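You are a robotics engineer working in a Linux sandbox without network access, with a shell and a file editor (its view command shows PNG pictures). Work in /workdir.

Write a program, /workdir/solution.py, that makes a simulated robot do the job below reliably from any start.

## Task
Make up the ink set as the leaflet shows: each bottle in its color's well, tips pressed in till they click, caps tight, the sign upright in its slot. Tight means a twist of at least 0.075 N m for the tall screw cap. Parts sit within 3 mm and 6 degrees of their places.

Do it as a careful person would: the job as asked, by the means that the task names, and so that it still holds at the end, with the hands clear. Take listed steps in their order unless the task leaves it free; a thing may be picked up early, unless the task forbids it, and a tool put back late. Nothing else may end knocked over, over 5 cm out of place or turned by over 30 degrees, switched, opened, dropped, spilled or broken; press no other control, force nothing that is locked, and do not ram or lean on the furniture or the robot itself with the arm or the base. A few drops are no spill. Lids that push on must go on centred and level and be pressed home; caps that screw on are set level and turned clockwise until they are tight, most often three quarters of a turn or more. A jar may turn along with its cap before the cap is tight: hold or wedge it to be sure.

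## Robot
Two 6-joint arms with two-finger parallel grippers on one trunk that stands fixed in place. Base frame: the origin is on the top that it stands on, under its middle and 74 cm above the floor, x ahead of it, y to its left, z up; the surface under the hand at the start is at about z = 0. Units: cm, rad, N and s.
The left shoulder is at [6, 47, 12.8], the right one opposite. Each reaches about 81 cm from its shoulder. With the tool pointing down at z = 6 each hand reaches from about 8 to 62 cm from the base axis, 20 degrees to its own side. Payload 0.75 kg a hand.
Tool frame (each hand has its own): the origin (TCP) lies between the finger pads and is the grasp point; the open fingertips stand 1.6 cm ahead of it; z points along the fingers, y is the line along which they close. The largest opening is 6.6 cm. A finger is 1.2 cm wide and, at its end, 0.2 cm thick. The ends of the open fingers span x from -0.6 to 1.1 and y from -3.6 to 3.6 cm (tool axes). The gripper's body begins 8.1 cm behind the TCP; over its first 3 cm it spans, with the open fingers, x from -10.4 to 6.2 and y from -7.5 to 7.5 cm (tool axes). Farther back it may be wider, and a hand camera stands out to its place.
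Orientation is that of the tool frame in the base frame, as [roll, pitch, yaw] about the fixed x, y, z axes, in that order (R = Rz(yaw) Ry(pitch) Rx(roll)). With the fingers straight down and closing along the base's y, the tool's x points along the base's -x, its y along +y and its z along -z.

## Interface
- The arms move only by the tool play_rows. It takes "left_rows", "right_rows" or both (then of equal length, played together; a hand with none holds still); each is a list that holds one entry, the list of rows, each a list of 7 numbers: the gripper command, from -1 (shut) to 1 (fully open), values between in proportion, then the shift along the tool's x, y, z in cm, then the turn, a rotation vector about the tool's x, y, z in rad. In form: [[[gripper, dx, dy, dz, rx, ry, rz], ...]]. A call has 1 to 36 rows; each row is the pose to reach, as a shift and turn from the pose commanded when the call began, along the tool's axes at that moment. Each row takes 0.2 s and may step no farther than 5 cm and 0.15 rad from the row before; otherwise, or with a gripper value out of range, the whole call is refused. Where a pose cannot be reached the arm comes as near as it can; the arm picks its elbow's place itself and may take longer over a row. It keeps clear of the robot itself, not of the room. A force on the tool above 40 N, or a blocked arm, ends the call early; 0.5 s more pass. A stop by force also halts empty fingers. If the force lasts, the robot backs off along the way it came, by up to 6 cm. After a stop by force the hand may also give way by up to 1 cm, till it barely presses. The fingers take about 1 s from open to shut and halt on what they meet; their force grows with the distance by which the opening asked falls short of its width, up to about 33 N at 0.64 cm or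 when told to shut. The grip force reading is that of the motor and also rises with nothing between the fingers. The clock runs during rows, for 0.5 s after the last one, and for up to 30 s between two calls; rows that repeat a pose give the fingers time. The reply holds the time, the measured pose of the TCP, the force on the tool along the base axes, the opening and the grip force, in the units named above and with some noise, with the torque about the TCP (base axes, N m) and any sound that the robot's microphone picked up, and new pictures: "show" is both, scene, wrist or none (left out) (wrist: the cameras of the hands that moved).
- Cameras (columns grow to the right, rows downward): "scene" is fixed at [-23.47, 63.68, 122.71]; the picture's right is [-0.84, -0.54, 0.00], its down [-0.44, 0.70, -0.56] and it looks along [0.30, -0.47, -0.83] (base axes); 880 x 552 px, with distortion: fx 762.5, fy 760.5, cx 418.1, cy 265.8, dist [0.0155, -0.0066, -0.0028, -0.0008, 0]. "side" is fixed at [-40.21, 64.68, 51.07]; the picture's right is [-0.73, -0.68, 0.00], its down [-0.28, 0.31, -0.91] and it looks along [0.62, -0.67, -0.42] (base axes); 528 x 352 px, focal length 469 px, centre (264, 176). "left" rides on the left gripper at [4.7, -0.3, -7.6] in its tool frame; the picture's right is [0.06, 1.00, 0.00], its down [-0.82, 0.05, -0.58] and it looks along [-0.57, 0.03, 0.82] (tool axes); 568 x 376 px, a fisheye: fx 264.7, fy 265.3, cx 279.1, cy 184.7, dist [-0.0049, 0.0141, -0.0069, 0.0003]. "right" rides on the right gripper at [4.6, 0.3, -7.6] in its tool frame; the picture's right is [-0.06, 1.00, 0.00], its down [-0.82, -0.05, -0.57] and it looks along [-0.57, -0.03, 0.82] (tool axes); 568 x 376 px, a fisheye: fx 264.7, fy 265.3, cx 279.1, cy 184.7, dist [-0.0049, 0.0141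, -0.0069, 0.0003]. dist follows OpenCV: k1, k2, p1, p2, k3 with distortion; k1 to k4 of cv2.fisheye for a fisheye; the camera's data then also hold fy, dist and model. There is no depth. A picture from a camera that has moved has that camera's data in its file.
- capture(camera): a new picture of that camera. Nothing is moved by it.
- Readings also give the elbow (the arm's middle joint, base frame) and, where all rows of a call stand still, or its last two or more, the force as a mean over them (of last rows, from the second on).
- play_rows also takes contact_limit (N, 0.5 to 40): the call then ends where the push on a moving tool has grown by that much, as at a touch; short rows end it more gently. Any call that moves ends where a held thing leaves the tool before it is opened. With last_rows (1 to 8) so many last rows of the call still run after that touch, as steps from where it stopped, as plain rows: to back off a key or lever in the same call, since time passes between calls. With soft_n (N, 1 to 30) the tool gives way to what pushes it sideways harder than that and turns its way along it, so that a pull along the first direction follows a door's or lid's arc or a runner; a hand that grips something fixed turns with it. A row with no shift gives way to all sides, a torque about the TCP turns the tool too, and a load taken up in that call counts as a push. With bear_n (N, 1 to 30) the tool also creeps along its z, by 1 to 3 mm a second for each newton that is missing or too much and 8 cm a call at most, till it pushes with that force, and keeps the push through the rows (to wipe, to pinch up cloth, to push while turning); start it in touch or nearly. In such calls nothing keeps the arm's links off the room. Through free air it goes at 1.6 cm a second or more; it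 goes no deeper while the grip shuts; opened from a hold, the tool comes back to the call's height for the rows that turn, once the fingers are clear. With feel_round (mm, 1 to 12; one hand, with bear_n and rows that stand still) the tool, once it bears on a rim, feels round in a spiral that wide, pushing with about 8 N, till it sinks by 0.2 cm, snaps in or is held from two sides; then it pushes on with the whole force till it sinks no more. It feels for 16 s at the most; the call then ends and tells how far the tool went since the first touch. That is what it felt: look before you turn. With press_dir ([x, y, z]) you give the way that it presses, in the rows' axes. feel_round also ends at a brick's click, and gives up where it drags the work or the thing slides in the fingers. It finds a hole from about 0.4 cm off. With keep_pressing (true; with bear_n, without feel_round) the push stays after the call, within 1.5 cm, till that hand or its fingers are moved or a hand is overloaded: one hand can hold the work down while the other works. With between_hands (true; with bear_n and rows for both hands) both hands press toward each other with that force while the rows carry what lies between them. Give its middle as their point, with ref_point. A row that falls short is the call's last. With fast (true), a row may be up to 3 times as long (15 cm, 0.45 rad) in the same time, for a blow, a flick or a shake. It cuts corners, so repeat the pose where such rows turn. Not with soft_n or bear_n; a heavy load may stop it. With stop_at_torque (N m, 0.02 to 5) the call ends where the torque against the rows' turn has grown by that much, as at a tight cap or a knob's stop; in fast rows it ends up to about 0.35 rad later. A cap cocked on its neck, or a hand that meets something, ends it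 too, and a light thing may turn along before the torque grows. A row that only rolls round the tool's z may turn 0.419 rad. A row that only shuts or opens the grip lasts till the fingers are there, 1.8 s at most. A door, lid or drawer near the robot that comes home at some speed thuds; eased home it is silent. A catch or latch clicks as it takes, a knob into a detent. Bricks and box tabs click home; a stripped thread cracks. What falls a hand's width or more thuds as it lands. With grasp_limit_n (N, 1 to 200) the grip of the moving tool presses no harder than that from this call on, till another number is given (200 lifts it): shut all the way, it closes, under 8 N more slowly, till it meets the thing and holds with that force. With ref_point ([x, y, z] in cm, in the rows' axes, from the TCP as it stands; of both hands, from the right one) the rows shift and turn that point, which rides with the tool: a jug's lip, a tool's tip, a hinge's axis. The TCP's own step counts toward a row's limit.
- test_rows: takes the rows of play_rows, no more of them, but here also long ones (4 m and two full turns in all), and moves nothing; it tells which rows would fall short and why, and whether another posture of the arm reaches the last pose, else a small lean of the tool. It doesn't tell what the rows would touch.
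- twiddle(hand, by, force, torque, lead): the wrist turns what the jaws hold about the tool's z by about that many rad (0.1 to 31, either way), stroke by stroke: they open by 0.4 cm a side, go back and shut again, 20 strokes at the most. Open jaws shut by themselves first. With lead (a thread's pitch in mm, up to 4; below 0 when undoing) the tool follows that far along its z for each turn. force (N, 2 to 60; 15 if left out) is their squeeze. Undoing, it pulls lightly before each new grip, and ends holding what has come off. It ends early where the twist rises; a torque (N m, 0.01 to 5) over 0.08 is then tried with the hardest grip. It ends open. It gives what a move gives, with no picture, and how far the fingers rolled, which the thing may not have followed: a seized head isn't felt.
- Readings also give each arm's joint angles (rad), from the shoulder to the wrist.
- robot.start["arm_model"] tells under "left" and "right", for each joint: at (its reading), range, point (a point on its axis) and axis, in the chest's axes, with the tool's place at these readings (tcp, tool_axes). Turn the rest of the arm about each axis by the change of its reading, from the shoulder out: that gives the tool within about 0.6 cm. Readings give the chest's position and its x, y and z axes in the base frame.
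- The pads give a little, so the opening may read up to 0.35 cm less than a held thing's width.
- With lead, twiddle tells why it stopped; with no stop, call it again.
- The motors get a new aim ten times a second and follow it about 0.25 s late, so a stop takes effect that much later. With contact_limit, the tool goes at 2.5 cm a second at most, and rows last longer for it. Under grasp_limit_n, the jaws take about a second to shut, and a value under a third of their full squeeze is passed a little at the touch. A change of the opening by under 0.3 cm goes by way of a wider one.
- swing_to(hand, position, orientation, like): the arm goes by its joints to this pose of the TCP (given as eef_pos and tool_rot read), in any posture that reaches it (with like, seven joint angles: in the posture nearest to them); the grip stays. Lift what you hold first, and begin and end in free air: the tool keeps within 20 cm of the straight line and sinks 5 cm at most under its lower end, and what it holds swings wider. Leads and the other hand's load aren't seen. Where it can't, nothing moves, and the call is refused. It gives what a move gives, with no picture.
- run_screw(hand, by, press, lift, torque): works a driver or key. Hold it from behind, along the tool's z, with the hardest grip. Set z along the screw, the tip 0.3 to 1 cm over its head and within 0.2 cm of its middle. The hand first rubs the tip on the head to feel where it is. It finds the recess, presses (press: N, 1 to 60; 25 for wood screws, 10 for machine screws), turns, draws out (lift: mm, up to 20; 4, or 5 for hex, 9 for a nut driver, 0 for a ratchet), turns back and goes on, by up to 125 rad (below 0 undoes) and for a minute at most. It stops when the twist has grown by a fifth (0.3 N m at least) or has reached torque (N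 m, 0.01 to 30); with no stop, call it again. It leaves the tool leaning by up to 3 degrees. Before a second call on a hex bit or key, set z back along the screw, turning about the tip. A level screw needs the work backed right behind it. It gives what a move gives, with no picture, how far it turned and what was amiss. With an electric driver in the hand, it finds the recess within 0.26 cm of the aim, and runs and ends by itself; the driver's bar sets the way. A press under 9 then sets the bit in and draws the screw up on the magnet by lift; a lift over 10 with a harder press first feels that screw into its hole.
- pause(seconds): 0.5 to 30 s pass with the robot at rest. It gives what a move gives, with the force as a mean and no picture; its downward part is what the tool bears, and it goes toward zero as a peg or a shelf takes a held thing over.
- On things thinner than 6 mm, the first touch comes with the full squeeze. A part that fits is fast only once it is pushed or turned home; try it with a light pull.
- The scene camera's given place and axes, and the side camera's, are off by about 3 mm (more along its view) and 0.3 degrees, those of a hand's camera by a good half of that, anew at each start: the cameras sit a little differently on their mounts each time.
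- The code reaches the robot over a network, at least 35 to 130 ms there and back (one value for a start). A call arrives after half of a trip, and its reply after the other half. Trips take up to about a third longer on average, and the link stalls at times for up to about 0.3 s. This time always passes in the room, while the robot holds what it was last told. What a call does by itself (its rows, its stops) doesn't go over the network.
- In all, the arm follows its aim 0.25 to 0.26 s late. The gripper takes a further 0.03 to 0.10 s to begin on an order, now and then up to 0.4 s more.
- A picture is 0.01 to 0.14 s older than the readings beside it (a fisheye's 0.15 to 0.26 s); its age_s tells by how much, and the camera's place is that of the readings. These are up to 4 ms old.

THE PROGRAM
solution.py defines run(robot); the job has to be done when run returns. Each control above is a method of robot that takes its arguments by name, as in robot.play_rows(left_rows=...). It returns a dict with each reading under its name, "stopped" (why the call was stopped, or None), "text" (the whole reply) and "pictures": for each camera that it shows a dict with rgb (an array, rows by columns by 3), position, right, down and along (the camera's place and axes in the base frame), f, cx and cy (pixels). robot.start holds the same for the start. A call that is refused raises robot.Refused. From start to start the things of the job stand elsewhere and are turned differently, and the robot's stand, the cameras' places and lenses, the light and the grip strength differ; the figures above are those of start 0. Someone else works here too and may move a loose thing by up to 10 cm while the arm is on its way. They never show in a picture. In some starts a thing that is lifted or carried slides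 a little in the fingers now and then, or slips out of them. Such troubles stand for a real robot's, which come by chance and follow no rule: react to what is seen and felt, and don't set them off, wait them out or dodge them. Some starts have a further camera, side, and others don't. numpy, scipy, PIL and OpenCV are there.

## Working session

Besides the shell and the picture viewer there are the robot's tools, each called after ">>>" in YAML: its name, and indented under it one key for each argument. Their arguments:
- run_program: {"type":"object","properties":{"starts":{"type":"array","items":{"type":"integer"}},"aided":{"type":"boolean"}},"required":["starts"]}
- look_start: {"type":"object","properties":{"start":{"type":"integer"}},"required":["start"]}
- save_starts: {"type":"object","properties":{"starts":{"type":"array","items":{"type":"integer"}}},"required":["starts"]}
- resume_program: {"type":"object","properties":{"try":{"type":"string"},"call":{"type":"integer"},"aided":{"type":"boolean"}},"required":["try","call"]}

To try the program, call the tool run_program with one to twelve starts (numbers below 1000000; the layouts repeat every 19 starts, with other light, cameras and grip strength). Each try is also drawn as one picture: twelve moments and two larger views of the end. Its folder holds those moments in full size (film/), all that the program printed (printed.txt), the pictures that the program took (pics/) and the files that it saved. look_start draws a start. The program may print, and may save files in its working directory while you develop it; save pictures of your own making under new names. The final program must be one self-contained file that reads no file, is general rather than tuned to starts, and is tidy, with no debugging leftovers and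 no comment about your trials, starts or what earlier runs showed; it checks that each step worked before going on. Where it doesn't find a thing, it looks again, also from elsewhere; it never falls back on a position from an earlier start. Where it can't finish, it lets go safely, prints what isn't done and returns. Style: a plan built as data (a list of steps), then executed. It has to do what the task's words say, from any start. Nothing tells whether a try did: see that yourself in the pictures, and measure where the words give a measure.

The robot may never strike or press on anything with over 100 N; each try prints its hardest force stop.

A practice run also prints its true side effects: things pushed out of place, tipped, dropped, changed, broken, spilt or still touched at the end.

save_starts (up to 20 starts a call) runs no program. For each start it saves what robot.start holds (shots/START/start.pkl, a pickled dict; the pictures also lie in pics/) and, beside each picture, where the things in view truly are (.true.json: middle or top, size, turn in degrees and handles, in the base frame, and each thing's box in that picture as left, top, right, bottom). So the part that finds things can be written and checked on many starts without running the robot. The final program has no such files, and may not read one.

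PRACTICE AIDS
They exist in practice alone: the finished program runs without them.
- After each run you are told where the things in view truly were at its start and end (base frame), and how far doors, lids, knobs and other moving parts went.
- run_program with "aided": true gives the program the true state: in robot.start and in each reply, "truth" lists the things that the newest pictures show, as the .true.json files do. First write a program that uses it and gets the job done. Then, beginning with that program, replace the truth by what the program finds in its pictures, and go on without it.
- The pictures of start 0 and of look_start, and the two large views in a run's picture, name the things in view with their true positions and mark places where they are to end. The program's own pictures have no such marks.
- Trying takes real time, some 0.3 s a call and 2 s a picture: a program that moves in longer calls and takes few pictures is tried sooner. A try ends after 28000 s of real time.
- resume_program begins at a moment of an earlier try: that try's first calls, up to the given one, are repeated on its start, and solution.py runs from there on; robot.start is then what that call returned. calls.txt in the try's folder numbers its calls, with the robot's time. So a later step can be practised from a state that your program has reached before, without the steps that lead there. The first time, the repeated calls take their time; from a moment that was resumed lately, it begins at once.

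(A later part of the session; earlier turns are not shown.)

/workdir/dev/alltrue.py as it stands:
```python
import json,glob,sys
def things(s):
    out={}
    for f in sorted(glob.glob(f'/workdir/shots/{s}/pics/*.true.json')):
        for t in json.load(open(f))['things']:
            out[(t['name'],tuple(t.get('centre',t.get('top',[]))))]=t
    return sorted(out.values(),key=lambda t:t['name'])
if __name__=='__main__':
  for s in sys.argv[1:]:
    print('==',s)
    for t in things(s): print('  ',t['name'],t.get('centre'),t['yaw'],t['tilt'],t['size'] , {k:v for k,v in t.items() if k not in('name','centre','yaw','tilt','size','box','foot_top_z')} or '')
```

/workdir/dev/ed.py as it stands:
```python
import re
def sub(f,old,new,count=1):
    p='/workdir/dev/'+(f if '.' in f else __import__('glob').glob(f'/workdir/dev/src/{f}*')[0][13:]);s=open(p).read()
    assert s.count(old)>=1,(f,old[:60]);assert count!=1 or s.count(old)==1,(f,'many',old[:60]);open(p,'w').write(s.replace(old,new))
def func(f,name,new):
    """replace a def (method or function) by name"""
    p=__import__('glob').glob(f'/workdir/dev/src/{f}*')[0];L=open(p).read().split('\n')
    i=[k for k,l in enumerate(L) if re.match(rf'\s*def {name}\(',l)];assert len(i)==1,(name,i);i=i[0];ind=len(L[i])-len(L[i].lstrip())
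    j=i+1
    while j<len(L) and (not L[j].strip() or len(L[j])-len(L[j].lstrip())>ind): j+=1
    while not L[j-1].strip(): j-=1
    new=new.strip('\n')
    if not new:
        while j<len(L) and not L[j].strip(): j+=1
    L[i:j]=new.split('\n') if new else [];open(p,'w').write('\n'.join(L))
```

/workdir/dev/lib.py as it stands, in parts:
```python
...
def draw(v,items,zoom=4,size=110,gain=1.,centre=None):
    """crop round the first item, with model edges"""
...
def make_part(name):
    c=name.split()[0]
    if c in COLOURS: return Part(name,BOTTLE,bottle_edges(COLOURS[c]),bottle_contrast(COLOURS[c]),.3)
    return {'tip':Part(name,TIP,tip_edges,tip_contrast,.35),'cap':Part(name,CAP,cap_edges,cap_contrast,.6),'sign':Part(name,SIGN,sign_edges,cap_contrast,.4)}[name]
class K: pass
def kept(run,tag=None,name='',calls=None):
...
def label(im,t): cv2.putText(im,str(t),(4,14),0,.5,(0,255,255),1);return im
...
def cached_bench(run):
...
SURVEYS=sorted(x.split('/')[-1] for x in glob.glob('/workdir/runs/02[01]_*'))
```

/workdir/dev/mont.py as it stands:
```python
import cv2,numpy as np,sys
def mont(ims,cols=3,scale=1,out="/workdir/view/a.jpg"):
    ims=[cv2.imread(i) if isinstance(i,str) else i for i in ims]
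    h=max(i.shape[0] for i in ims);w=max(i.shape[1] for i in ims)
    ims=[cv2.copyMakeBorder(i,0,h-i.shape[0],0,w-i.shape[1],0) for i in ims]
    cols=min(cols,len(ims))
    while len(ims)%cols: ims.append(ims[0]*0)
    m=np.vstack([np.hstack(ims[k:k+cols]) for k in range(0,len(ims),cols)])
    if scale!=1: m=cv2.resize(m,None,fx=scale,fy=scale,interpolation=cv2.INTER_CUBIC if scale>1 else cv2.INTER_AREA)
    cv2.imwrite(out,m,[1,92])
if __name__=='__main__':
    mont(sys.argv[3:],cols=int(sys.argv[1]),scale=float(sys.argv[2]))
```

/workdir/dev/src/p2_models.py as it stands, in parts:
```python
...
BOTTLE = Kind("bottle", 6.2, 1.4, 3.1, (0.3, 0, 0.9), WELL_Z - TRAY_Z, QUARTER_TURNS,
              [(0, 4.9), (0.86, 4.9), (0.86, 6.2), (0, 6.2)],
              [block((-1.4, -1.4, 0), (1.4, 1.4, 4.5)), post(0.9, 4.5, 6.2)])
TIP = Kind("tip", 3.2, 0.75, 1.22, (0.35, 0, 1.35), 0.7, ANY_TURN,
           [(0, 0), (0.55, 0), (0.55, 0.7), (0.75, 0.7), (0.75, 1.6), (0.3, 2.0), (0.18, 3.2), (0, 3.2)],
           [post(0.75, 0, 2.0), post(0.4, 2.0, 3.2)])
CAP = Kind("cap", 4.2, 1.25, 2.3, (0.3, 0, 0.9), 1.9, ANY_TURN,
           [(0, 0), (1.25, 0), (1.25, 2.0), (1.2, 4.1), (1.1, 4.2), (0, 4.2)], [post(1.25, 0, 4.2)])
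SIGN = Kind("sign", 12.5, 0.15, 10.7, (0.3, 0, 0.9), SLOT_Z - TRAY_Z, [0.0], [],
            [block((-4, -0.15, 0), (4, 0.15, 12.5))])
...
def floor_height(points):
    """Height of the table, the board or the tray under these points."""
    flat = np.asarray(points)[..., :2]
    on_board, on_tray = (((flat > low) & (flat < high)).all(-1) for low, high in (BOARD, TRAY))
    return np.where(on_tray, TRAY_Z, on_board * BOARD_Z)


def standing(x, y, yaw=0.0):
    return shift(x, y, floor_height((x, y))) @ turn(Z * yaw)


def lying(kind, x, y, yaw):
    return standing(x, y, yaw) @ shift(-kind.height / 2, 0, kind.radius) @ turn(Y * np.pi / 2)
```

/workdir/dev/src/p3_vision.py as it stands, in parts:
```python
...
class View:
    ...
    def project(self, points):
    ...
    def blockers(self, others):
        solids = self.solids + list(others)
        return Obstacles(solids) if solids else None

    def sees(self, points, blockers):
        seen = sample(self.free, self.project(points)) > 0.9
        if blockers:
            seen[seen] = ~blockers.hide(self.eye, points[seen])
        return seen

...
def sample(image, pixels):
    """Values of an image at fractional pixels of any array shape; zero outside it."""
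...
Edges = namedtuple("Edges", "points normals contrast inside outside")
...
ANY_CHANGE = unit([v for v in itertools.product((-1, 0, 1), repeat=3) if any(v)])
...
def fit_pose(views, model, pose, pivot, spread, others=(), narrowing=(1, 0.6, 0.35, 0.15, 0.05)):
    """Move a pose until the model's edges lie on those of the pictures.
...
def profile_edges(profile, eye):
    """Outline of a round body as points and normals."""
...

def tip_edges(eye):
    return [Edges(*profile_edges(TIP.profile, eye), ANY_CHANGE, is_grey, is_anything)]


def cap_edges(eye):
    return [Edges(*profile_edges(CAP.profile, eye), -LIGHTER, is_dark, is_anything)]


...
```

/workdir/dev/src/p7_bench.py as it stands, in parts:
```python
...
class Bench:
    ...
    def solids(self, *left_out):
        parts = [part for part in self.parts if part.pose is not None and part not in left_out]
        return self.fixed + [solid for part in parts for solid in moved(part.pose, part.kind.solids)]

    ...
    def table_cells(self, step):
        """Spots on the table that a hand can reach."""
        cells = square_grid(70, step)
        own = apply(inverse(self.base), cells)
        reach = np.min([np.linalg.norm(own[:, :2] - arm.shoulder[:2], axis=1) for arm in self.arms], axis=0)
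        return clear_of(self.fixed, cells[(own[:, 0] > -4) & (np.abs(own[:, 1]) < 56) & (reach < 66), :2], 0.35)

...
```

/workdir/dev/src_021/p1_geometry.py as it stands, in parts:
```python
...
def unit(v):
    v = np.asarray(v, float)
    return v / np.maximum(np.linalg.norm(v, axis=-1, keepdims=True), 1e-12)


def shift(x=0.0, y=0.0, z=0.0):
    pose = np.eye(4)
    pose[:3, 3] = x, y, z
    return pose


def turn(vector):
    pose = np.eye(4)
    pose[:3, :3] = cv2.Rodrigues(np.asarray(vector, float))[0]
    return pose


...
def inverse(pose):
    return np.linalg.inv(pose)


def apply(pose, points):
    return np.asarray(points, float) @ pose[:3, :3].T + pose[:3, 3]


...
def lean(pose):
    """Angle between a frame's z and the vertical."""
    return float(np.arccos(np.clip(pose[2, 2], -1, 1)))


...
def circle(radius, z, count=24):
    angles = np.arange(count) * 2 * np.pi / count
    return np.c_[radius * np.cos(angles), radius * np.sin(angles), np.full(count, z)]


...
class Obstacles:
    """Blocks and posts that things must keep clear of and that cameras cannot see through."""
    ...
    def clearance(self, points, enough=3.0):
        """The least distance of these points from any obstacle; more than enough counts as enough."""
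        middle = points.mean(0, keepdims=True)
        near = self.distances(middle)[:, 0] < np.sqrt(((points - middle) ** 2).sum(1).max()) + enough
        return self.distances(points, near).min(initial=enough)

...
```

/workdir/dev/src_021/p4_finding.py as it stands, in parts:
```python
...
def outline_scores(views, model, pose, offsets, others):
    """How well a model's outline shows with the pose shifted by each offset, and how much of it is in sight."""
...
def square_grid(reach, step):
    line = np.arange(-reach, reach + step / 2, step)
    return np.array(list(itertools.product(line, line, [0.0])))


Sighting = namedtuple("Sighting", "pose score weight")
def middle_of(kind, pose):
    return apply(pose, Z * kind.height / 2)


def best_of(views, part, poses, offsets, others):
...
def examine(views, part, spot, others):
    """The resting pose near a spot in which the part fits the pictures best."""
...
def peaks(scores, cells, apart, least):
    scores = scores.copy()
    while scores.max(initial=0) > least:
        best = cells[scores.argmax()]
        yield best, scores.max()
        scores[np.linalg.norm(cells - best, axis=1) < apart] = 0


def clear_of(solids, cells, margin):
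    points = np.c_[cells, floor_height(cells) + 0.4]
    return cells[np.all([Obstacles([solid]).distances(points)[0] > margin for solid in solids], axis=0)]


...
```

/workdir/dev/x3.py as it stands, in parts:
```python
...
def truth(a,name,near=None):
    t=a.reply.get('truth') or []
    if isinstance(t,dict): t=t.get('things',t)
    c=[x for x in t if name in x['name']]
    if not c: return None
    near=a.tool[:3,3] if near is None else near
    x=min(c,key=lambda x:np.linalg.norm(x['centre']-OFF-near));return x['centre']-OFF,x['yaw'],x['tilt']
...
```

```bash
cd /workdir/dev; cat > e4.py <<'E'
from ed import *
func('p4','blob_scores','''
def blob_scores(views, part, cells, others):
    """For each spot, how well something of the part's size and colour, with edges all round, stands out there."""
    points = np.c_[cells, floor_height(cells) + part.kind.radius + 0.3]
    totals, weights = np.zeros((2, len(cells))), np.full(len(cells), 4.0)
    for view in views:
        seen = np.flatnonzero(view.scale(points) > 4)
        seen = seen[view.sees(points[seen], view.blockers(others))]
        pixels, scale = view.project(points[seen])[:, None], view.scale(points[seen])
        spokes = part.kind.radius * scale[:, None, None] * circle(1, 0, 12)[:, :2]
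        inside = sample(view.image, pixels + 0.4 * spokes[:, ::2]).mean(1, keepdims=True)
        contrast = part.contrast(inside, sample(view.image, pixels + 1.8 * spokes))
        grain = sample(view.grain, pixels + spokes)
        totals[0, seen] += scale * np.sort(np.minimum(contrast[:, :6], contrast[:, 6:]))[:, :4].mean(1)
        totals[1, seen] += scale * (np.linalg.norm(grain, axis=-1).mean(1) - np.linalg.norm(grain.mean(1), axis=-1))
        weights[seen] += scale
    return (totals / weights).prod(0)
''')
E
python3 e4.py; cat > t3.py <<'E'
from lib import *
cv2.setNumThreads(1)
out=[]
for r in SURVEYS[int(sys.argv[1])::2]:
    b,T=cached_bench(r);t0=time.time();txt=r+'\n'
    for grp in [[p] for p in b.bottles.values()]+[b.caps,b.tips]:
        p=grp[0];others=b.solids();cells=clear_of(others,b.table_cells(.4),.35);todo=list(grp);S=[];txt+=' '+p.name[:3]+':'
        for spot,blob in itertools.islice(peaks(blob_scores(b.views,p,cells,others),cells,2.5,.02),2*len(grp)+1):
            S.append((examine(b.views,p,spot,others),blob))
        n=0
        for s,blob in sorted(S,key=lambda x:-x[0].score-x[1]):
            m=middle_of(p.kind,s.pose)
            if Obstacles(b.solids()).clearance(m[None])<.6*p.kind.radius: continue
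            d,t=min(((np.linalg.norm(t[1]-m),t) for t in T if p.name in t[0]),key=lambda x:x[0],default=(9,None))
            if todo: todo.pop().pose=s.pose
            n+=1
            if n<=len(grp)+2 and n>len(grp)-3: txt+=f" {s.score*100:.0f}+{blob*100:.0f}{'UL'[lean(s.pose)>1]}{'*' if d<.35 else '~' if d<2.5 else ''}{'w' if s.weight<16 else ''}"
        txt+='\n' if p.name=='purple bottle' else ''
    print(txt,round(time.time()-t0),'s')
E
python3 t3.py 0 > o1.txt & python3 t3.py 1 > o2.txt; wait; cat o1.txt o2.txt
```

```text
020_start19
 red: 43+48L* ora: 74+38U* yel: 60+25U* gre: 52+15U* blu: 52+33U* pur: 52+10U*
 cap: 73+20L* 78+12U 22+15L~ 16+12Lw tip: 39+36L* 39+23U* 32+22U* 25+11U 22+11L 35 s
020_start21
 red: 67+36U* ora: 52+38U* yel: 55+32U* gre: 52+16U* blu: 25+20U~ pur: 48+18U*
 cap: 66+14L* 48+18Uw 21+14L 19+13L 16+13L tip: 39+44U* 41+34U* 25+32L~ 27+15L 25+15U 32 s
020_start24
 red: 56+32U* ora: 59+43U* yel: 57+25U* 10+20U gre: 48+11U* blu: 42+10U* pur: 53+17U*
 cap: 74+15U 71+17U* 51+15L 21+12Lw 19+10Lw tip: 37+33U* 42+25L* 44+17U* 21+12L 21+12U 36 s
020_start28
 red: 51+22U* ora: 68+50U* yel: 59+32U* gre: 54+11U* blu: 49+11U* pur: 48+17U*
 cap: 74+18U* 67+12U* 53+26U 21+12Lw 18+11Lw tip: 45+28L* 36+24U* 34+20U 16+17L 22+11U 34 s
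020_start32
 red: 52+29U* ora: 54+35U* yel: 59+31U* gre: 59+12U* blu: 46+44L*w pur: 54+16U*
 cap: 73+14U 61+23U 23+16Lw 15+18L 19+11L tip: 44+30U* 43+26U* 37+15U* 18+20U 20+14Lw 33 s
021_start0
 red: 50+52L* ora: 70+39U* yel: 56+25U* gre: 46+14U* blu: 46+30U* 10+13U pur: 48+8U*
 cap: 79+15U 71+20L* 66+12L* 27+15Lw tip: 35+37L* 36+30U* 31+27U* 23+11U 22+10L 38 s
021_start8
 red: 65+23U* ora: 56+33U* yel: 61+36U* gre: 51+19U* blu: 58+15U* pur: 53+18U*
 cap: 72+17U 68+20U* 63+20U* 39+15Lw 25+11Lw tip: 41+23U* 34+29U* 45+16U* 21+10L 20+9L 41 s
020_start20
 red: 61+36U* ora: 58+36U* yel: 65+39U* gre: 46+18U* blu: 40+39L* pur: 46+43L*
 cap: 82+12U* 78+15U 75+11U* 22+11Lw 18+9Lw tip: 39+37U* 34+32L* 23+26U~ 14+12L 14+11L 35 s
020_start22
 red: 58+23U* ora: 62+43U* yel: 56+29U* gre: 27+27L* blu: 54+17U* pur: 34+31L*
 cap: 77+17U* 68+24U 73+18U 22+11Lw tip: 42+18U* 29+24U* 27+20U* 18+16U 14+11Uw 36 s
020_start26
 red: 52+20U* ora: 70+43U* yel: 65+33U* 10+18U gre: 56+17U* blu: 55+28U* pur: 52+10U*
 cap: 77+18U* 77+14U 75+15U* 23+17Lw 17+15L tip: 43+24U* 36+28L*w 27+22U* 29+17U~ 24+11L 34 s
020_start29
 red: 58+24U* ora: 72+38U* yel: 57+28U* gre: 54+20U* blu: 50+27U* pur: 51+13U*
 cap: 80+19L* 75+18U 78+16L* 33+12Lw 27+13Lw tip: 41+34U 32+15U* 30+13U~ 20+10Uw 16+13L 35 s
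020_start37
 red: 49+47L* ora: 39+43L* yel: 43+47L* gre: 54+10U* blu: 52+14U* pur: 54+16U*
 cap: 70+19U* 72+16L* tip: 38+41U* 39+39U* 37+40U* 24+10Uw 20+11L 33 s
021_start3
 red: 57+27U* ora: 61+36U* yel: 61+33U* 14+20U gre: 33+32L* blu: 56+15U* pur: 44+40L*
 cap: 79+18U* 80+16U* 71+20U 27+13Uw tip: 37+17U* 33+15U* 24+17U* 27+10L 25+11L 41 s
```

```bash
cd /workdir/dev; cat > e5.py <<'E'
from ed import *
func('p4','refined','''
def refined(views, part, pose, others, doubt=0.3):
    """Fit a part that rests within about this distance of a pose."""
    if part.kind is SIGN:
        pivot, spread = pose[:3, 3], [0.08, 0.1, 0.03, 0.003, 0.015, 0.012]
        turns, offsets = np.outer(np.arange(-0.14, 0.15, 0.02), Y), np.outer(np.arange(-0.3, 0.31, 0.1), Y)
    else:
        pivot, spread = middle_of(part.kind, pose), [0.06, 0.06, 0.03, 0, 0, 0.04]
        yaws = [0] if lean(pose) < 1 and part.kind is not BOTTLE else np.linspace(-0.4, 0.4, 5) * doubt
        turns, offsets = np.outer(yaws, Z), square_grid(doubt, 0.06)
    guesses = [shift(*pivot) @ turn(vector) @ shift(*-pivot) @ pose for vector in turns]
    fit = fit_pose(views, part.edges, best_of(views, part, guesses, offsets, others).pose, pivot, np.diag(spread), others)
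    return best_of(views, part, [fit.pose], np.zeros((1, 3)), others)
''')
E
python3 e5.py; cat > t5.py <<'E'
from lib import *
cv2.setNumThreads(1)
for r in [['021_start0','022_start8'],['021_start3','021_start8']][int(sys.argv[1])]:
  for k in kept(r,'confirm'):
    if 'bottle' in k.part.name and lean(k.before)<1: continue
    t0=time.time();p=k.part;s=refined(k.views,p,k.before,k.extra,.6 if len(k.views)==1 else .3);dt=time.time()-t0
    old=best_of(k.views,p,[k.after],np.zeros((1,3)),k.extra)
    e=lambda P:((middle_of(p.kind,P)-k.truth[0])*10).round(1) if k.truth else '?'
    m=middle_of(p.kind,s.pose);alt=''
    if p.kind is not SIGN and len(k.views)==1:
        U=[standing(*m[:2])];L=[lying(p.kind,*m[:2],y) for y in np.arange(0,6,np.pi/8)]
        A=[P for P in U+L if (abs if p.kind is CAP else float)(P[:3,2]@s.pose[:3,2])<.7]
        a=refined(k.views,p,best_of(k.views,p,A,square_grid(1,.2),k.extra).pose,k.extra);alt=f'alt {a.score:.2f}'+'UL'[lean(a.pose)>1]
        alt+=f' empty {max(refined(k.views,p,shift(*d)@s.pose,k.extra,.6).score for d in circle(3.5,0,3)):.2f}'
    print(r[-6:],k.n,p.name[:6],'UL'[lean(s.pose)>1],len(k.views),f'old {old.score:.2f}',e(k.after),f'new {s.score:.2f}',e(s.pose),f'w{s.weight:.0f}',alt)
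E
python3 t5.py 0 > o1.txt & python3 t5.py 1 > o2.txt; wait; cat o1.txt o2.txt | sed -E 's/ +/ /g; s/\[ /[/g; s/ \]/]/g; s/start//'
```

```text
0 208 red bo L 1 old 0.49 [-0.6 0.1 -0.6] new 0.52 [-0.7 0.4 -0.6] w16 alt 0.21L empty 0.10
0 210 red bo L 2 old 0.53 [-0.4 0.1 -1.] new 0.52 [-0.4 0.2 -0.8] w36 
0 228 red bo L 1 old 0.67 [0.3 -0.8 -0.4] new 0.64 [0.5 -0.6 -0.] w9 alt 0.31L empty 0.14
0 230 red bo L 2 old 0.60 [0.3 -1. -0.4] new 0.59 [0. -0.9 -0.3] w29 
0 366 tip U 1 old 0.67 [0.6 -0.3 -0.2] new 0.67 [0.6 -0.3 -0.2] w17 alt 0.34L empty 0.16
0 368 tip U 2 old 0.75 [0.5 -0.3 -0.1] new 0.75 [0.5 -0.4 -0.2] w37 
0 387 tip U 1 old 0.68 ? new 0.69 ? w17 alt 0.28L empty 0.22
0 389 tip U 2 old 0.76 ? new 0.76 ? w37 
0 410 tip U 1 old 0.49 [-2. 2.1 -0.1] new 0.54 [0.1 -0.1 -0.2] w17 alt 0.38L empty 0.13
0 412 tip U 2 old 0.58 [0.1 -0. -0.2] new 0.58 [0.1 -0.1 -0.1] w37 
0 431 tip U 1 old 0.66 [-0.6 0.3 0.3] new 0.68 [-0.4 0.4 0.2] w17 alt 0.37L empty 0.21
0 433 tip U 2 old 0.73 [-0.3 0.4 0.4] new 0.73 [-0.2 0.4 0.3] w37 
0 451 tip L 1 old 0.59 [1.3 -0.4 0.6] new 0.61 [1.5 -0.5 0.6] w19 alt 0.45U empty 0.06
0 453 tip L 2 old 0.70 [2.5 -0.4 0.7] new 0.70 [2.6 -0.4 0.6] w39 
0 470 tip L 1 old 0.41 [0.3 1.2 0.7] new 0.38 [1.3 2. 0.3] w20 alt 0.27L empty 0.26
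0 472 tip L 2 old 0.40 [0.4 1.1 0.7] new 0.41 [1.7 2.3 0.4] w40 
0 501 tip U 1 old 0.29 [-0.1 0.5 0.2] new 0.46 [-2.4 -3.2 0.2] w17 alt 0.36L empty 0.34
0 503 tip U 2 old 0.43 [0.2 0.6 0.2] new 0.42 [0.2 0.6 0.2] w30 
0 521 tip U 1 old 0.46 [-3. -3.5 0.2] new 0.46 [-3. -3.5 0.2] w17 alt 0.00L empty 0.34
0 523 tip U 2 old 0.36 [-1.5 -2.3 0.3] new 0.51 [-0.2 -0.6 0.2] w30 
0 533 tip U 1 old 0.68 [-0.5 0.2 0.3] new 0.69 [-0.5 0.3 0.3] w17 alt 0.35L empty 0.17
0 535 tip U 2 old 0.73 [-0.5 0.2 0.5] new 0.73 [-0.5 0.2 0.4] w37 
0 559 cap U 1 old 0.64 [0.5 -0.2 -0.4] new 0.65 [0.6 -0.2 -0.4] w16 alt 0.28L empty 0.11
0 561 cap U 2 old 0.62 [0.3 -0.2 -0.7] new 0.62 [0.3 -0.2 -0.6] w36 
0 583 cap U 1 old 0.63 [-0.2 0.2 0.1] new 0.63 [-0.2 0.3 0.] w16 alt 0.00L empty 0.09
0 585 cap U 2 old 0.74 [-0.3 0. 0.2] new 0.75 [-0.3 0.1 0.1] w36 
0 599 cap U 1 old 0.60 [-0.3 -1.3 2.2] new 0.61 [-0.3 -1.2 2.1] w16 alt 0.11L empty 0.09
0 601 cap U 2 old 0.70 [-0.3 -2. 2.3] new 0.70 [-0.3 -1.9 2.2] w36 
0 616 cap U 1 old 0.54 [-0.1 -2.6 4.2] new 0.55 [0.1 -2.5 4.2] w16 alt 0.13L empty 0.06
0 618 cap U 2 old 0.56 [-0.3 -2.8 4.1] new 0.53 [-0.3 -2.8 4.2] w36 
0 645 cap U 1 old 0.52 [-0.8 -2. 5.] new 0.52 [-0.8 -2. 5.] w16 alt 0.14L empty 0.06
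0 647 cap U 2 old 0.46 [-1.1 -1.9 4.9] new 0.46 [-1.1 -2.1 5.1] w36 
0 662 cap U 1 old 0.58 [0. -2.7 4.8] new 0.58 [0.1 -2.7 4.9] w16 alt 0.17L empty 0.07
0 664 cap U 2 old 0.54 [-0. -2.7 4.7] new 0.52 [-0.1 -2.8 4.9] w36 
0 693 cap U 1 old 0.65 [-0.1 0. -0.4] new 0.64 [-0.1 -0.1 -0.2] w17 alt 0.39L empty 0.13
0 695 cap U 2 old 0.67 [0.1 -0.1 -0.6] new 0.67 [0.1 -0.2 -0.5] w37 
0 734 cap U 1 old 0.66 [-0.1 0.2 0.4] new 0.67 [-0. 0.3 0.2] w16 alt 0.21L empty 0.06
0 736 cap U 2 old 0.74 [-0.2 -0. 0.3] new 0.74 [-0.2 0. 0.3] w36 
0 750 cap U 1 old 0.57 [-0.3 -0.6 2.4] new 0.57 [-0.3 -0.5 2.3] w16 alt 0.24L empty 0.05
0 752 cap U 2 old 0.69 [-0.3 -1.6 2.2] new 0.70 [-0.3 -1.7 2.4] w36 
0 766 cap U 1 old 0.55 [-0.6 -2.2 4.2] new 0.54 [-0.5 -2. 4.1] w16 alt 0.25L empty 0.06
0 768 cap U 2 old 0.64 [-0.5 -2.5 4.] new 0.53 [-0.6 -2.5 4.2] w36 
0 780 cap U 1 old 0.59 [-0.9 -2.8 4.9] new 0.58 [-0.8 -2.8 4.9] w16 alt 0.09L empty 0.05
0 782 cap U 2 old 0.49 [-1.1 -2.7 4.8] new 0.49 [-1. -2.8 4.9] w36 
0 808 cap U 1 old 0.55 [0.1 -2.3 4.8] new 0.54 [0. -2.4 4.8] w16 alt 0.11L empty 0.06
0 810 cap U 2 old 0.46 [0.1 -2.4 4.7] new 0.46 [0. -2.5 4.8] w36 
0 829 cap U 1 old 0.74 ? new 0.74 ? w17 alt 0.33L empty 0.08
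0 831 cap U 2 old 0.71 ? new 0.70 ? w37 
0 1004 cap U 1 old 0.76 ? new 0.77 ? w17 alt 0.34L empty 0.08
0 1006 cap U 2 old 0.71 ? new 0.71 ? w37 
0 1120 cap U 1 old 0.75 ? new 0.75 ? w17 alt 0.34L empty 0.06
0 1122 cap U 2 old 0.71 ? new 0.71 ? w37 
0 1244 cap U 1 old 0.75 ? new 0.76 ? w17 alt 0.34L empty 0.06
0 1246 cap U 2 old 0.72 ? new 0.72 ? w37 
0 1391 cap U 1 old 0.76 ? new 0.78 ? w17 alt 0.33L empty 0.07
0 1393 cap U 2 old 0.73 ? new 0.74 ? w37 
0 1519 cap U 1 old 0.67 ? new 0.67 ? w16 alt 0.31L empty 0.07
0 1521 cap U 2 old 0.77 ? new 0.78 ? w36 
0 1543 cap U 1 old 0.58 ? new 0.60 ? w17 alt 0.16L empty 0.10
0 1545 cap U 2 old 0.65 ? new 0.66 ? w37 
0 1560 cap U 1 old 0.48 ? new 0.53 ? w16 alt 0.17L empty 0.07
0 1562 cap U 2 old 0.56 ? new 0.56 ? w36 
0 1576 cap U 1 old 0.50 ? new 0.51 ? w16 alt 0.18L empty 0.09
0 1578 cap U 2 old 0.46 ? new 0.46 ? w36 
0 1592 cap U 1 old 0.47 ? new 0.43 ? w16 alt 0.17L empty 0.09
0 1594 cap U 2 old 0.41 ? new 0.43 ? w36 
0 1618 cap U 1 old 0.46 ? new 0.47 ? w17 alt 0.22L empty 0.09
0 1620 cap U 2 old 0.43 ? new 0.43 ? w37 
0 1645 cap U 1 old 0.77 ? new 0.81 ? w17 alt 0.33L empty 0.06
0 1647 cap U 2 old 0.74 ? new 0.73 ? w37 
0 1669 cap U 1 old 0.32 ? new 0.32 ? w16 alt 0.02L empty 0.19
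0 1671 cap U 2 old 0.44 ? new 0.44 ? w36 
0 1685 cap U 1 old 0.21 ? new 0.30 ? w16 alt 0.24L empty 0.18
0 1753 cap L 1 old 0.75 [-1.1 2.2 -0.2] new 0.75 [-1.2 2.6 0.1] w16 alt 0.26L empty 0.32
0 1755 cap L 2 old 0.76 [-1. 1.3 -0.2] new 0.76 [-1. 1. -0.3] w36 
0 1776 cap U 1 old 0.71 [-0.6 1.3 0.1] new 0.72 [-0.5 1.2 0.] w16 alt 0.33L empty 0.07
0 1778 cap U 2 old 0.75 [-0.7 1.2 0.1] new 0.75 [-0.6 1.2 0.1] w36 
0 1862 cap U 1 old 0.64 [-0.7 1. 0.3] new 0.66 [-0.5 0.7 0.2] w17 alt 0.32L empty 0.05
0 1864 cap U 2 old 0.71 [-0.7 0.7 0.4] new 0.71 [-0.6 0.6 0.4] w37 
0 2015 cap U 1 old 0.70 [-0.5 0.7 0.4] new 0.72 [-0.4 0.7 0.4] w17 alt 0.30L empty 0.07
0 2017 cap U 2 old 0.75 [-0.5 0.6 0.4] new 0.75 [-0.4 0.6 0.4] w37 
0 2216 cap U 1 old 0.78 [-0.9 0.9 0.5] new 0.78 [-0.8 0.8 0.4] w17 alt 0.31L empty 0.07
0 2218 cap U 2 old 0.75 [-1.1 0.9 0.5] new 0.75 [-1.1 0.9 0.5] w37 
0 2399 cap U 1 old 0.74 [-0.9 0.5 0.5] new 0.74 [-0.8 0.4 0.5] w17 alt 0.34L empty 0.10
0 2401 cap U 2 old 0.75 [-1. 0.3 0.5] new 0.75 [-1. 0.3 0.5] w37 
0 2592 cap U 1 old 0.70 [-0.6 0.1 0.6] new 0.70 [-0.4 0.1 0.5] w16 alt 0.33L empty 0.08
0 2594 cap U 2 old 0.72 [-0.7 0.1 0.6] new 0.72 [-0.7 0.1 0.6] w36 
0 2784 cap U 1 old 0.72 [-0.9 0.1 0.6] new 0.76 [-0.9 0.1 0.6] w16 alt 0.35L empty 0.09
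0 2786 cap U 2 old 0.73 [-1. 0.1 0.6] new 0.73 [-0.9 0.1 0.6] w36 
0 2823 cap U 1 old 0.08 ? new 0.04 ? w14 alt 0.07L empty 0.17
0 2831 sign U 2 old 0.44 [-4.1 0.9 -0.1] new 0.40 [-4.7 1.2 0.1] w16 
0 2833 sign U 1 old 0.72 [-4. 1.1 -0.1] new 0.72 [-4. 2.8 -0.2] w7 
0 2835 sign U 2 old 0.74 [-4.1 2. -0.1] new 0.74 [-4.1 2.8 -0.3] w16 
0 2866 sign U 1 old 0.13 [-7.8 1. 0.7] new 0.38 [-2.6 3.1 0.5] w6 
0 2873 sign U 2 old 0.11 ? new 0.09 ? w16 
0 2880 sign U 2 old -0.03 ? new 0.03 ? w16 
0 2887 sign U 2 old -0.05 ? new 0.01 ? w16 
0 2894 sign U 2 old -0.03 ? new 0.03 ? w16 
8 202 tip U 1 old 0.70 [0.7 -0. 0.3] new 0.70 [0.7 -0. 0.3] w16 alt 0.27L empty 0.19
8 204 tip U 2 old 0.77 [0.7 -0. 0.4] new 0.77 [0.8 -0. 0.3] w36 
8 232 tip U 1 old 0.67 ? new 0.68 ? w17 alt 0.46L empty 0.11
8 234 tip U 2 old 0.64 ? new 0.64 ? w37 
8 261 tip U 1 old 0.76 [0.2 -0.2 0.] new 0.77 [0.3 -0.2 -0.] w17 alt 0.44L empty 0.35
8 263 tip U 2 old 0.74 [0.2 -0.1 -0.] new 0.73 [0.2 -0.1 0.] w37 
8 290 tip U 1 old 0.68 [0.1 0.2 0.1] new 0.68 [0.2 0.2 0.1] w16 alt 0.37L empty 0.20
8 292 tip U 2 old 0.74 [0.1 0.2 0.] new 0.74 [0.1 0.2 0.] w36 
8 318 tip U 1 old 0.28 [0. -0.4 -0.1] new 0.34 [1. -3.8 -0.] w17 alt 0.30L empty 0.25
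8 320 tip U 2 old 0.52 [-0.4 -0.6 -0.3] new 0.52 [-0.4 -0.6 -0.2] w36 
8 344 tip U 1 old 0.61 [0. -0.3 0.] new 0.62 [0. -0.2 -0.] w16 alt 0.42L empty 0.04
8 346 tip U 2 old 0.71 [0. -0.2 0.] new 0.71 [0. -0.2 0.] w36 
8 369 cap U 1 old 0.62 ? new 0.72 ? w17 alt 0.41L empty 0.15
8 371 cap U 2 old 0.80 ? new 0.82 ? w37 
8 409 cap U 1 old 0.45 ? new 0.46 ? w16 alt 0.28L empty 0.06
8 411 cap U 2 old 0.60 ? new 0.60 ? w37 
8 437 cap U 1 old 0.60 ? new 0.62 ? w15 alt 0.07L empty 0.06
8 440 cap U 1 old 0.73 ? new 0.73 ? w17 alt 0.35L empty 0.09
8 442 cap U 2 old 0.76 ? new 0.76 ? w37 
8 468 cap U 1 old 0.48 ? new 0.48 ? w17 alt 0.33L empty 0.20
8 470 cap U 2 old 0.58 ? new 0.57 ? w37 
8 508 cap U 1 old 0.46 ? new 0.48 ? w15 alt 0.34L empty 0.24
8 513 sign U 2 old 0.42 [-3.7 0.5 -0.] new 0.41 [-4.3 0.3 0.2] w16 
8 516 sign U 1 old 0.47 [-3.5 0.3 0.] new 0.51 [-3.5 1.5 0.] w6 
8 518 sign U 2 old 0.65 [-3.7 -0. 0.] new 0.69 [-3.6 -0.8 -0.] w13 
8 620 sign U 2 old 0.45 [-1.1 4.3 -7.1] new 0.44 [-1.3 4.4 -7.1] w18 
8 623 sign U 1 old 0.73 [-1.3 4.1 -7.1] new 0.75 [-1.3 6.3 -7.1] w7 
8 625 sign U 2 old 0.76 [-0.8 3.6 -7.1] new 0.76 [-1. 6.2 -7.1] w15 
8 652 sign U 1 old 0.76 [-0.8 5.7 -5.3] new 0.76 [-0.8 5.8 -5.3] w7 Traceback (most recent call last):
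  File "/workdir/dev/t5.py", line 4, in <module>
    for k in kept(r,'confirm'):
             ~~~~^^^^^^^^^^^^^
  File "/workdir/dev/lib.py", line 57, in kept
    for t,n,nm,vs,before,after,extra,truth in _all(f'/workdir/runs/{run}/keep.pkl'):
                                              ~~~~^^^^^^^^^^^^^^^^^^^^^^^^^^^^^^^^^
  File "/workdir/dev/lib.py", line 44, in _all
    f=open(f,'rb')
FileNotFoundError: [Errno 2] No such file or directory: '/workdir/runs/021_start3/keep.pkl'
```

```bash
cd /workdir/dev; cat > t6.py <<'E'
from lib import *
ims=[]
for r,c in (('021_start0',(410,453,470,472,501,503)),('022_start8',(318,320))):
  for k in kept(r,'confirm',calls=c):
    p=k.part;P=shift(*(k.truth[0]-middle_of(p.kind,k.after)))@k.after
    ims.append(label(draw(k.views[-1],[(p.edges,P)],zoom=3,size=100,gain=1.5),k.n))
mont(ims,4)
E
python3 t6.py
```

```text
(no output)
```

View /workdir/view/a.jpg

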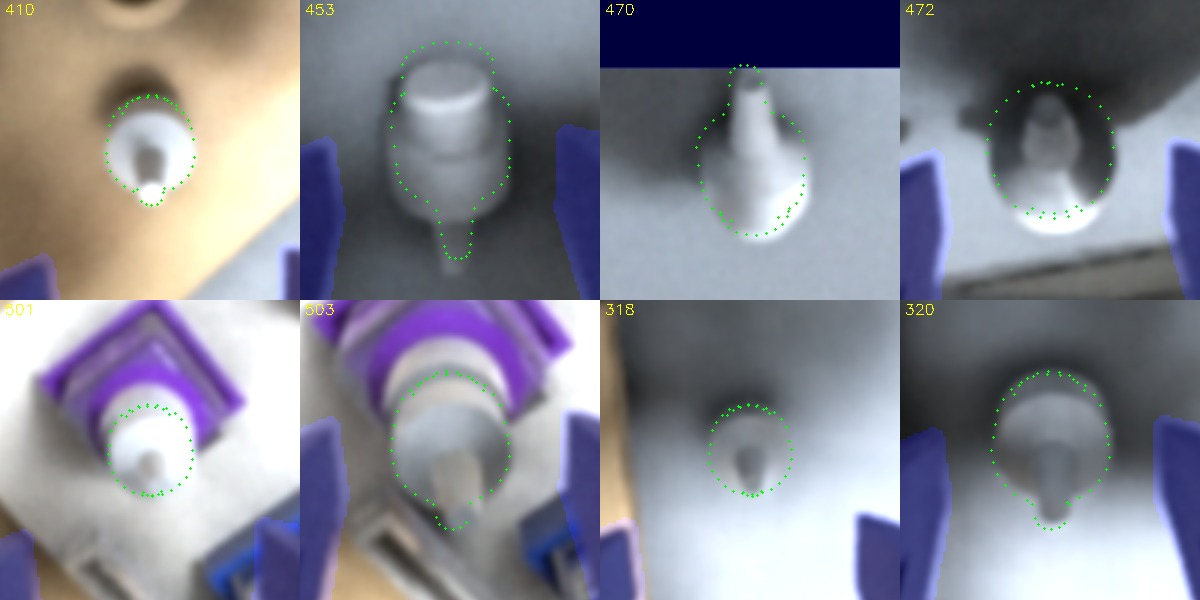

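```bash
cd /workdir/dev; cat > e6.py <<'E'
from ed import *
func('p3','tip_edges','''
def tip_edges(eye):
    outlines = [profile_edges(TIP.profile, eye)]
    if unit(eye)[2] > 0.3:
        outlines.append(profile_edges([(0, 2.0), *TIP.profile[-3:]], eye))  # the nozzle before the collar
    return [Edges(*map(np.vstack, zip(*outlines)), ANY_CHANGE, is_grey, is_anything)]
''')
func('p4','best_of','''
def best_of(views, part, poses, offsets, others, toll=0.0):
    """The best of these poses, each shifted by all the offsets at this toll per cm."""
    best = Sighting(poses[0], -1, 0)
    for pose in poses:
        scores, weight = outline_scores(views, part.edges, pose, offsets, others)
        scores -= toll * np.linalg.norm(offsets, axis=1)
        if scores.max() > best.score:
            best = Sighting(shift(*offsets[scores.argmax()]) @ pose, scores.max(), weight)
    return best


def rated(views, part, pose, others):
    return best_of(views, part, [pose], np.zeros((1, 3)), others)
''')
sub('p4','''    fit = fit_pose(views, part.edges, best_of(views, part, guesses, offsets, others).pose, pivot, np.diag(spread), others)
    return best_of(views, part, [fit.pose], np.zeros((1, 3)), others)''','''    guess = best_of(views, part, guesses, offsets, others, toll=0.2).pose
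    return rated(views, part, fit_pose(views, part.edges, guess, pivot, np.diag(spread), others).pose, others)''')
E
python3 e6.py; sed -i "s/if 'bottle' in k.part.name and lean(k.before)<1: continue/if 'tip'!=k.part.name or len(k.views)>1: continue/; s/\[\['021_start0','022_start8'\],\['021_start3','021_start8'\]\]/[['021_start0'],['022_start8']]/" t5.py; python3 t5.py 0 > o1.txt & python3 t5.py 1 > o2.txt; wait; cat o1.txt o2.txt | sed -E 's/ +/ /g; s/\[ /[/g; s/ \]/]/g; s/start//; s/old.*new//';  python3 t3.py 0 > o1.txt & python3 t3.py 1 > o2.txt; wait; cat o1.txt o2.txt | grep -o 'tip:.*'
```

```text
0 366 tip U 1  0.48 [0.6 -0.3 -0.2] w17 alt 0.33L empty 0.08
0 387 tip U 1  0.69 ? w17 alt 0.27L empty 0.11
0 410 tip U 1  0.57 [0.1 -0.2 -0.1] w17 alt 0.32L empty 0.06
0 431 tip U 1  0.66 [-0.5 0.3 0.2] w17 alt 0.37L empty 0.11
0 451 tip L 1  0.61 [1.5 -0.5 0.6] w19 alt 0.40U empty 0.06
0 470 tip L 1  0.41 [0.5 1.4 0.5] w20 alt 0.28L empty 0.18
0 501 tip U 1  0.31 [0.2 0.7 0.2] w15 alt 0.11L empty 0.29
0 521 tip U 1  0.29 [-0.2 -0.1 0.2] w15 alt 0.15L empty 0.43
0 533 tip U 1  0.68 [-0.5 0.3 0.3] w17 alt 0.34L empty 0.11
8 202 tip U 1  0.41 [0.7 -0.1 0.3] w16 alt 0.28L empty 0.23
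8 232 tip U 1  0.65 ? w17 alt 0.46L empty 0.03
8 261 tip U 1  0.72 [0.2 -0.1 -0.] w17 alt 0.44L empty 0.15
8 290 tip U 1  0.66 [0.2 0.3 0.1] w16 alt 0.37L empty 0.16
8 318 tip U 1  0.40 [0.1 -0.4 -0.1] w16 alt 0.30L empty 0.27
8 344 tip U 1  0.60 [0. -0.2 -0.] w16 alt 0.43L empty 0.08
tip: 40+36L* 40+22U* 36+23U* 24+11L 13+14U 39 s
tip: 47+34U* 44+35U* 29+32L~ 30+15L 26+13L 38 s
tip: 42+33U* 42+25L* 36+17U* 26+12U 36 s
tip: 45+28L* 35+24U* 38+20U 24+12L 17+17L 37 s
tip: 47+26U* 42+30U* 45+15U* 18+20L 22+14Lw 36 s
tip: 38+37L* 35+27U* 31+30U* 21+10L 14+11L 36 s
tip: 42+23U* 29+29U* 41+16U* 15+16L 15+15L 37 s
tip: 35+37U* 33+32L* 38+26U* 18+11L 15+12L 40 s
tip: 34+24U* 39+18U* 31+20U* 21+11Lw 13+16U 42 s
tip: 38+28L* 31+22U* 35+17U* 15+10L 33 s
tip: 36+34U 38+15U* 36+13U* 19+13L 21+10L 39 s
tip: 45+41U* 38+39U* 33+40U* 24+10U 19+11L 33 s
tip: 32+15U* 29+17U* 25+17U* 24+11L 19+10L 38 s
```

```bash
cd /workdir/dev; cat > t6.py <<'E'
from lib import *
ims=[];U=[]
def ends(v,P):
    e=apply(inverse(P),v.eye)
    for z,s in ((0,-1),(4.2,1)):
        c=unit(e-Z*z)[2]*s
        if c>.35 and v.sees(apply(P,Z*z)[None],v.blockers([]))[0] and v.scale(P[:3,3])>7:
            g=lambda pts:np.median(sample(v.image,v.project(apply(P,pts))).mean(1))
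            yield z,c,g(circle(.4,z,8)),g(circle(1.08,z,16)),np.median(sample(v.image,v.project(middle_of(CAP,P)+circle(4,0,16))).mean(1))
for r in ['020_start19','020_start21','020_start29','020_start37','021_start0']:
    b,T=cached_bench(r);p=b.caps[0]
    for t in T:
        if 'cap' in t[0]:
            s=examine(b.views,p,t[1][:2],b.solids())
            for v in b.views:
                for z,c,a,rim,bg in ends(v,s.pose):
                    if t[3]>30: ims.append(label(draw(v,[],zoom=2,size=70,gain=1.8,centre=t[1]),f'{z:.0f} {a:.0f}/{rim:.0f}/{bg:.0f}'))
                    else: U.append((a,rim,bg))
for k in kept('021_start0','confirm',calls=(1753,1755,1776,1778,1862,559,561,693,695,829,831)):
    v=k.views[-1]
    for z,c,a,rim,bg in ends(v,k.after): ims.append(label(draw(v,[],zoom=1,size=140,gain=1.8,centre=middle_of(CAP,k.after)),f'{z:.0f} {a:.0f}/{rim:.0f}/{bg:.0f}'))
U=np.array(U);print(len(U),np.percentile(U[:,0],[0,2,10,50]),np.percentile(U[:,0]/U[:,1],[0,2,10,50]),np.percentile(U[:,0]/U[:,2],[0,2,10,50]))
mont(ims,9)
E
python3 t6.py
```

```text
35 [23.075 25.837 30.167 44.643] [0.448 0.493 0.567 0.773] [0.254 0.266 0.283 0.371]
```

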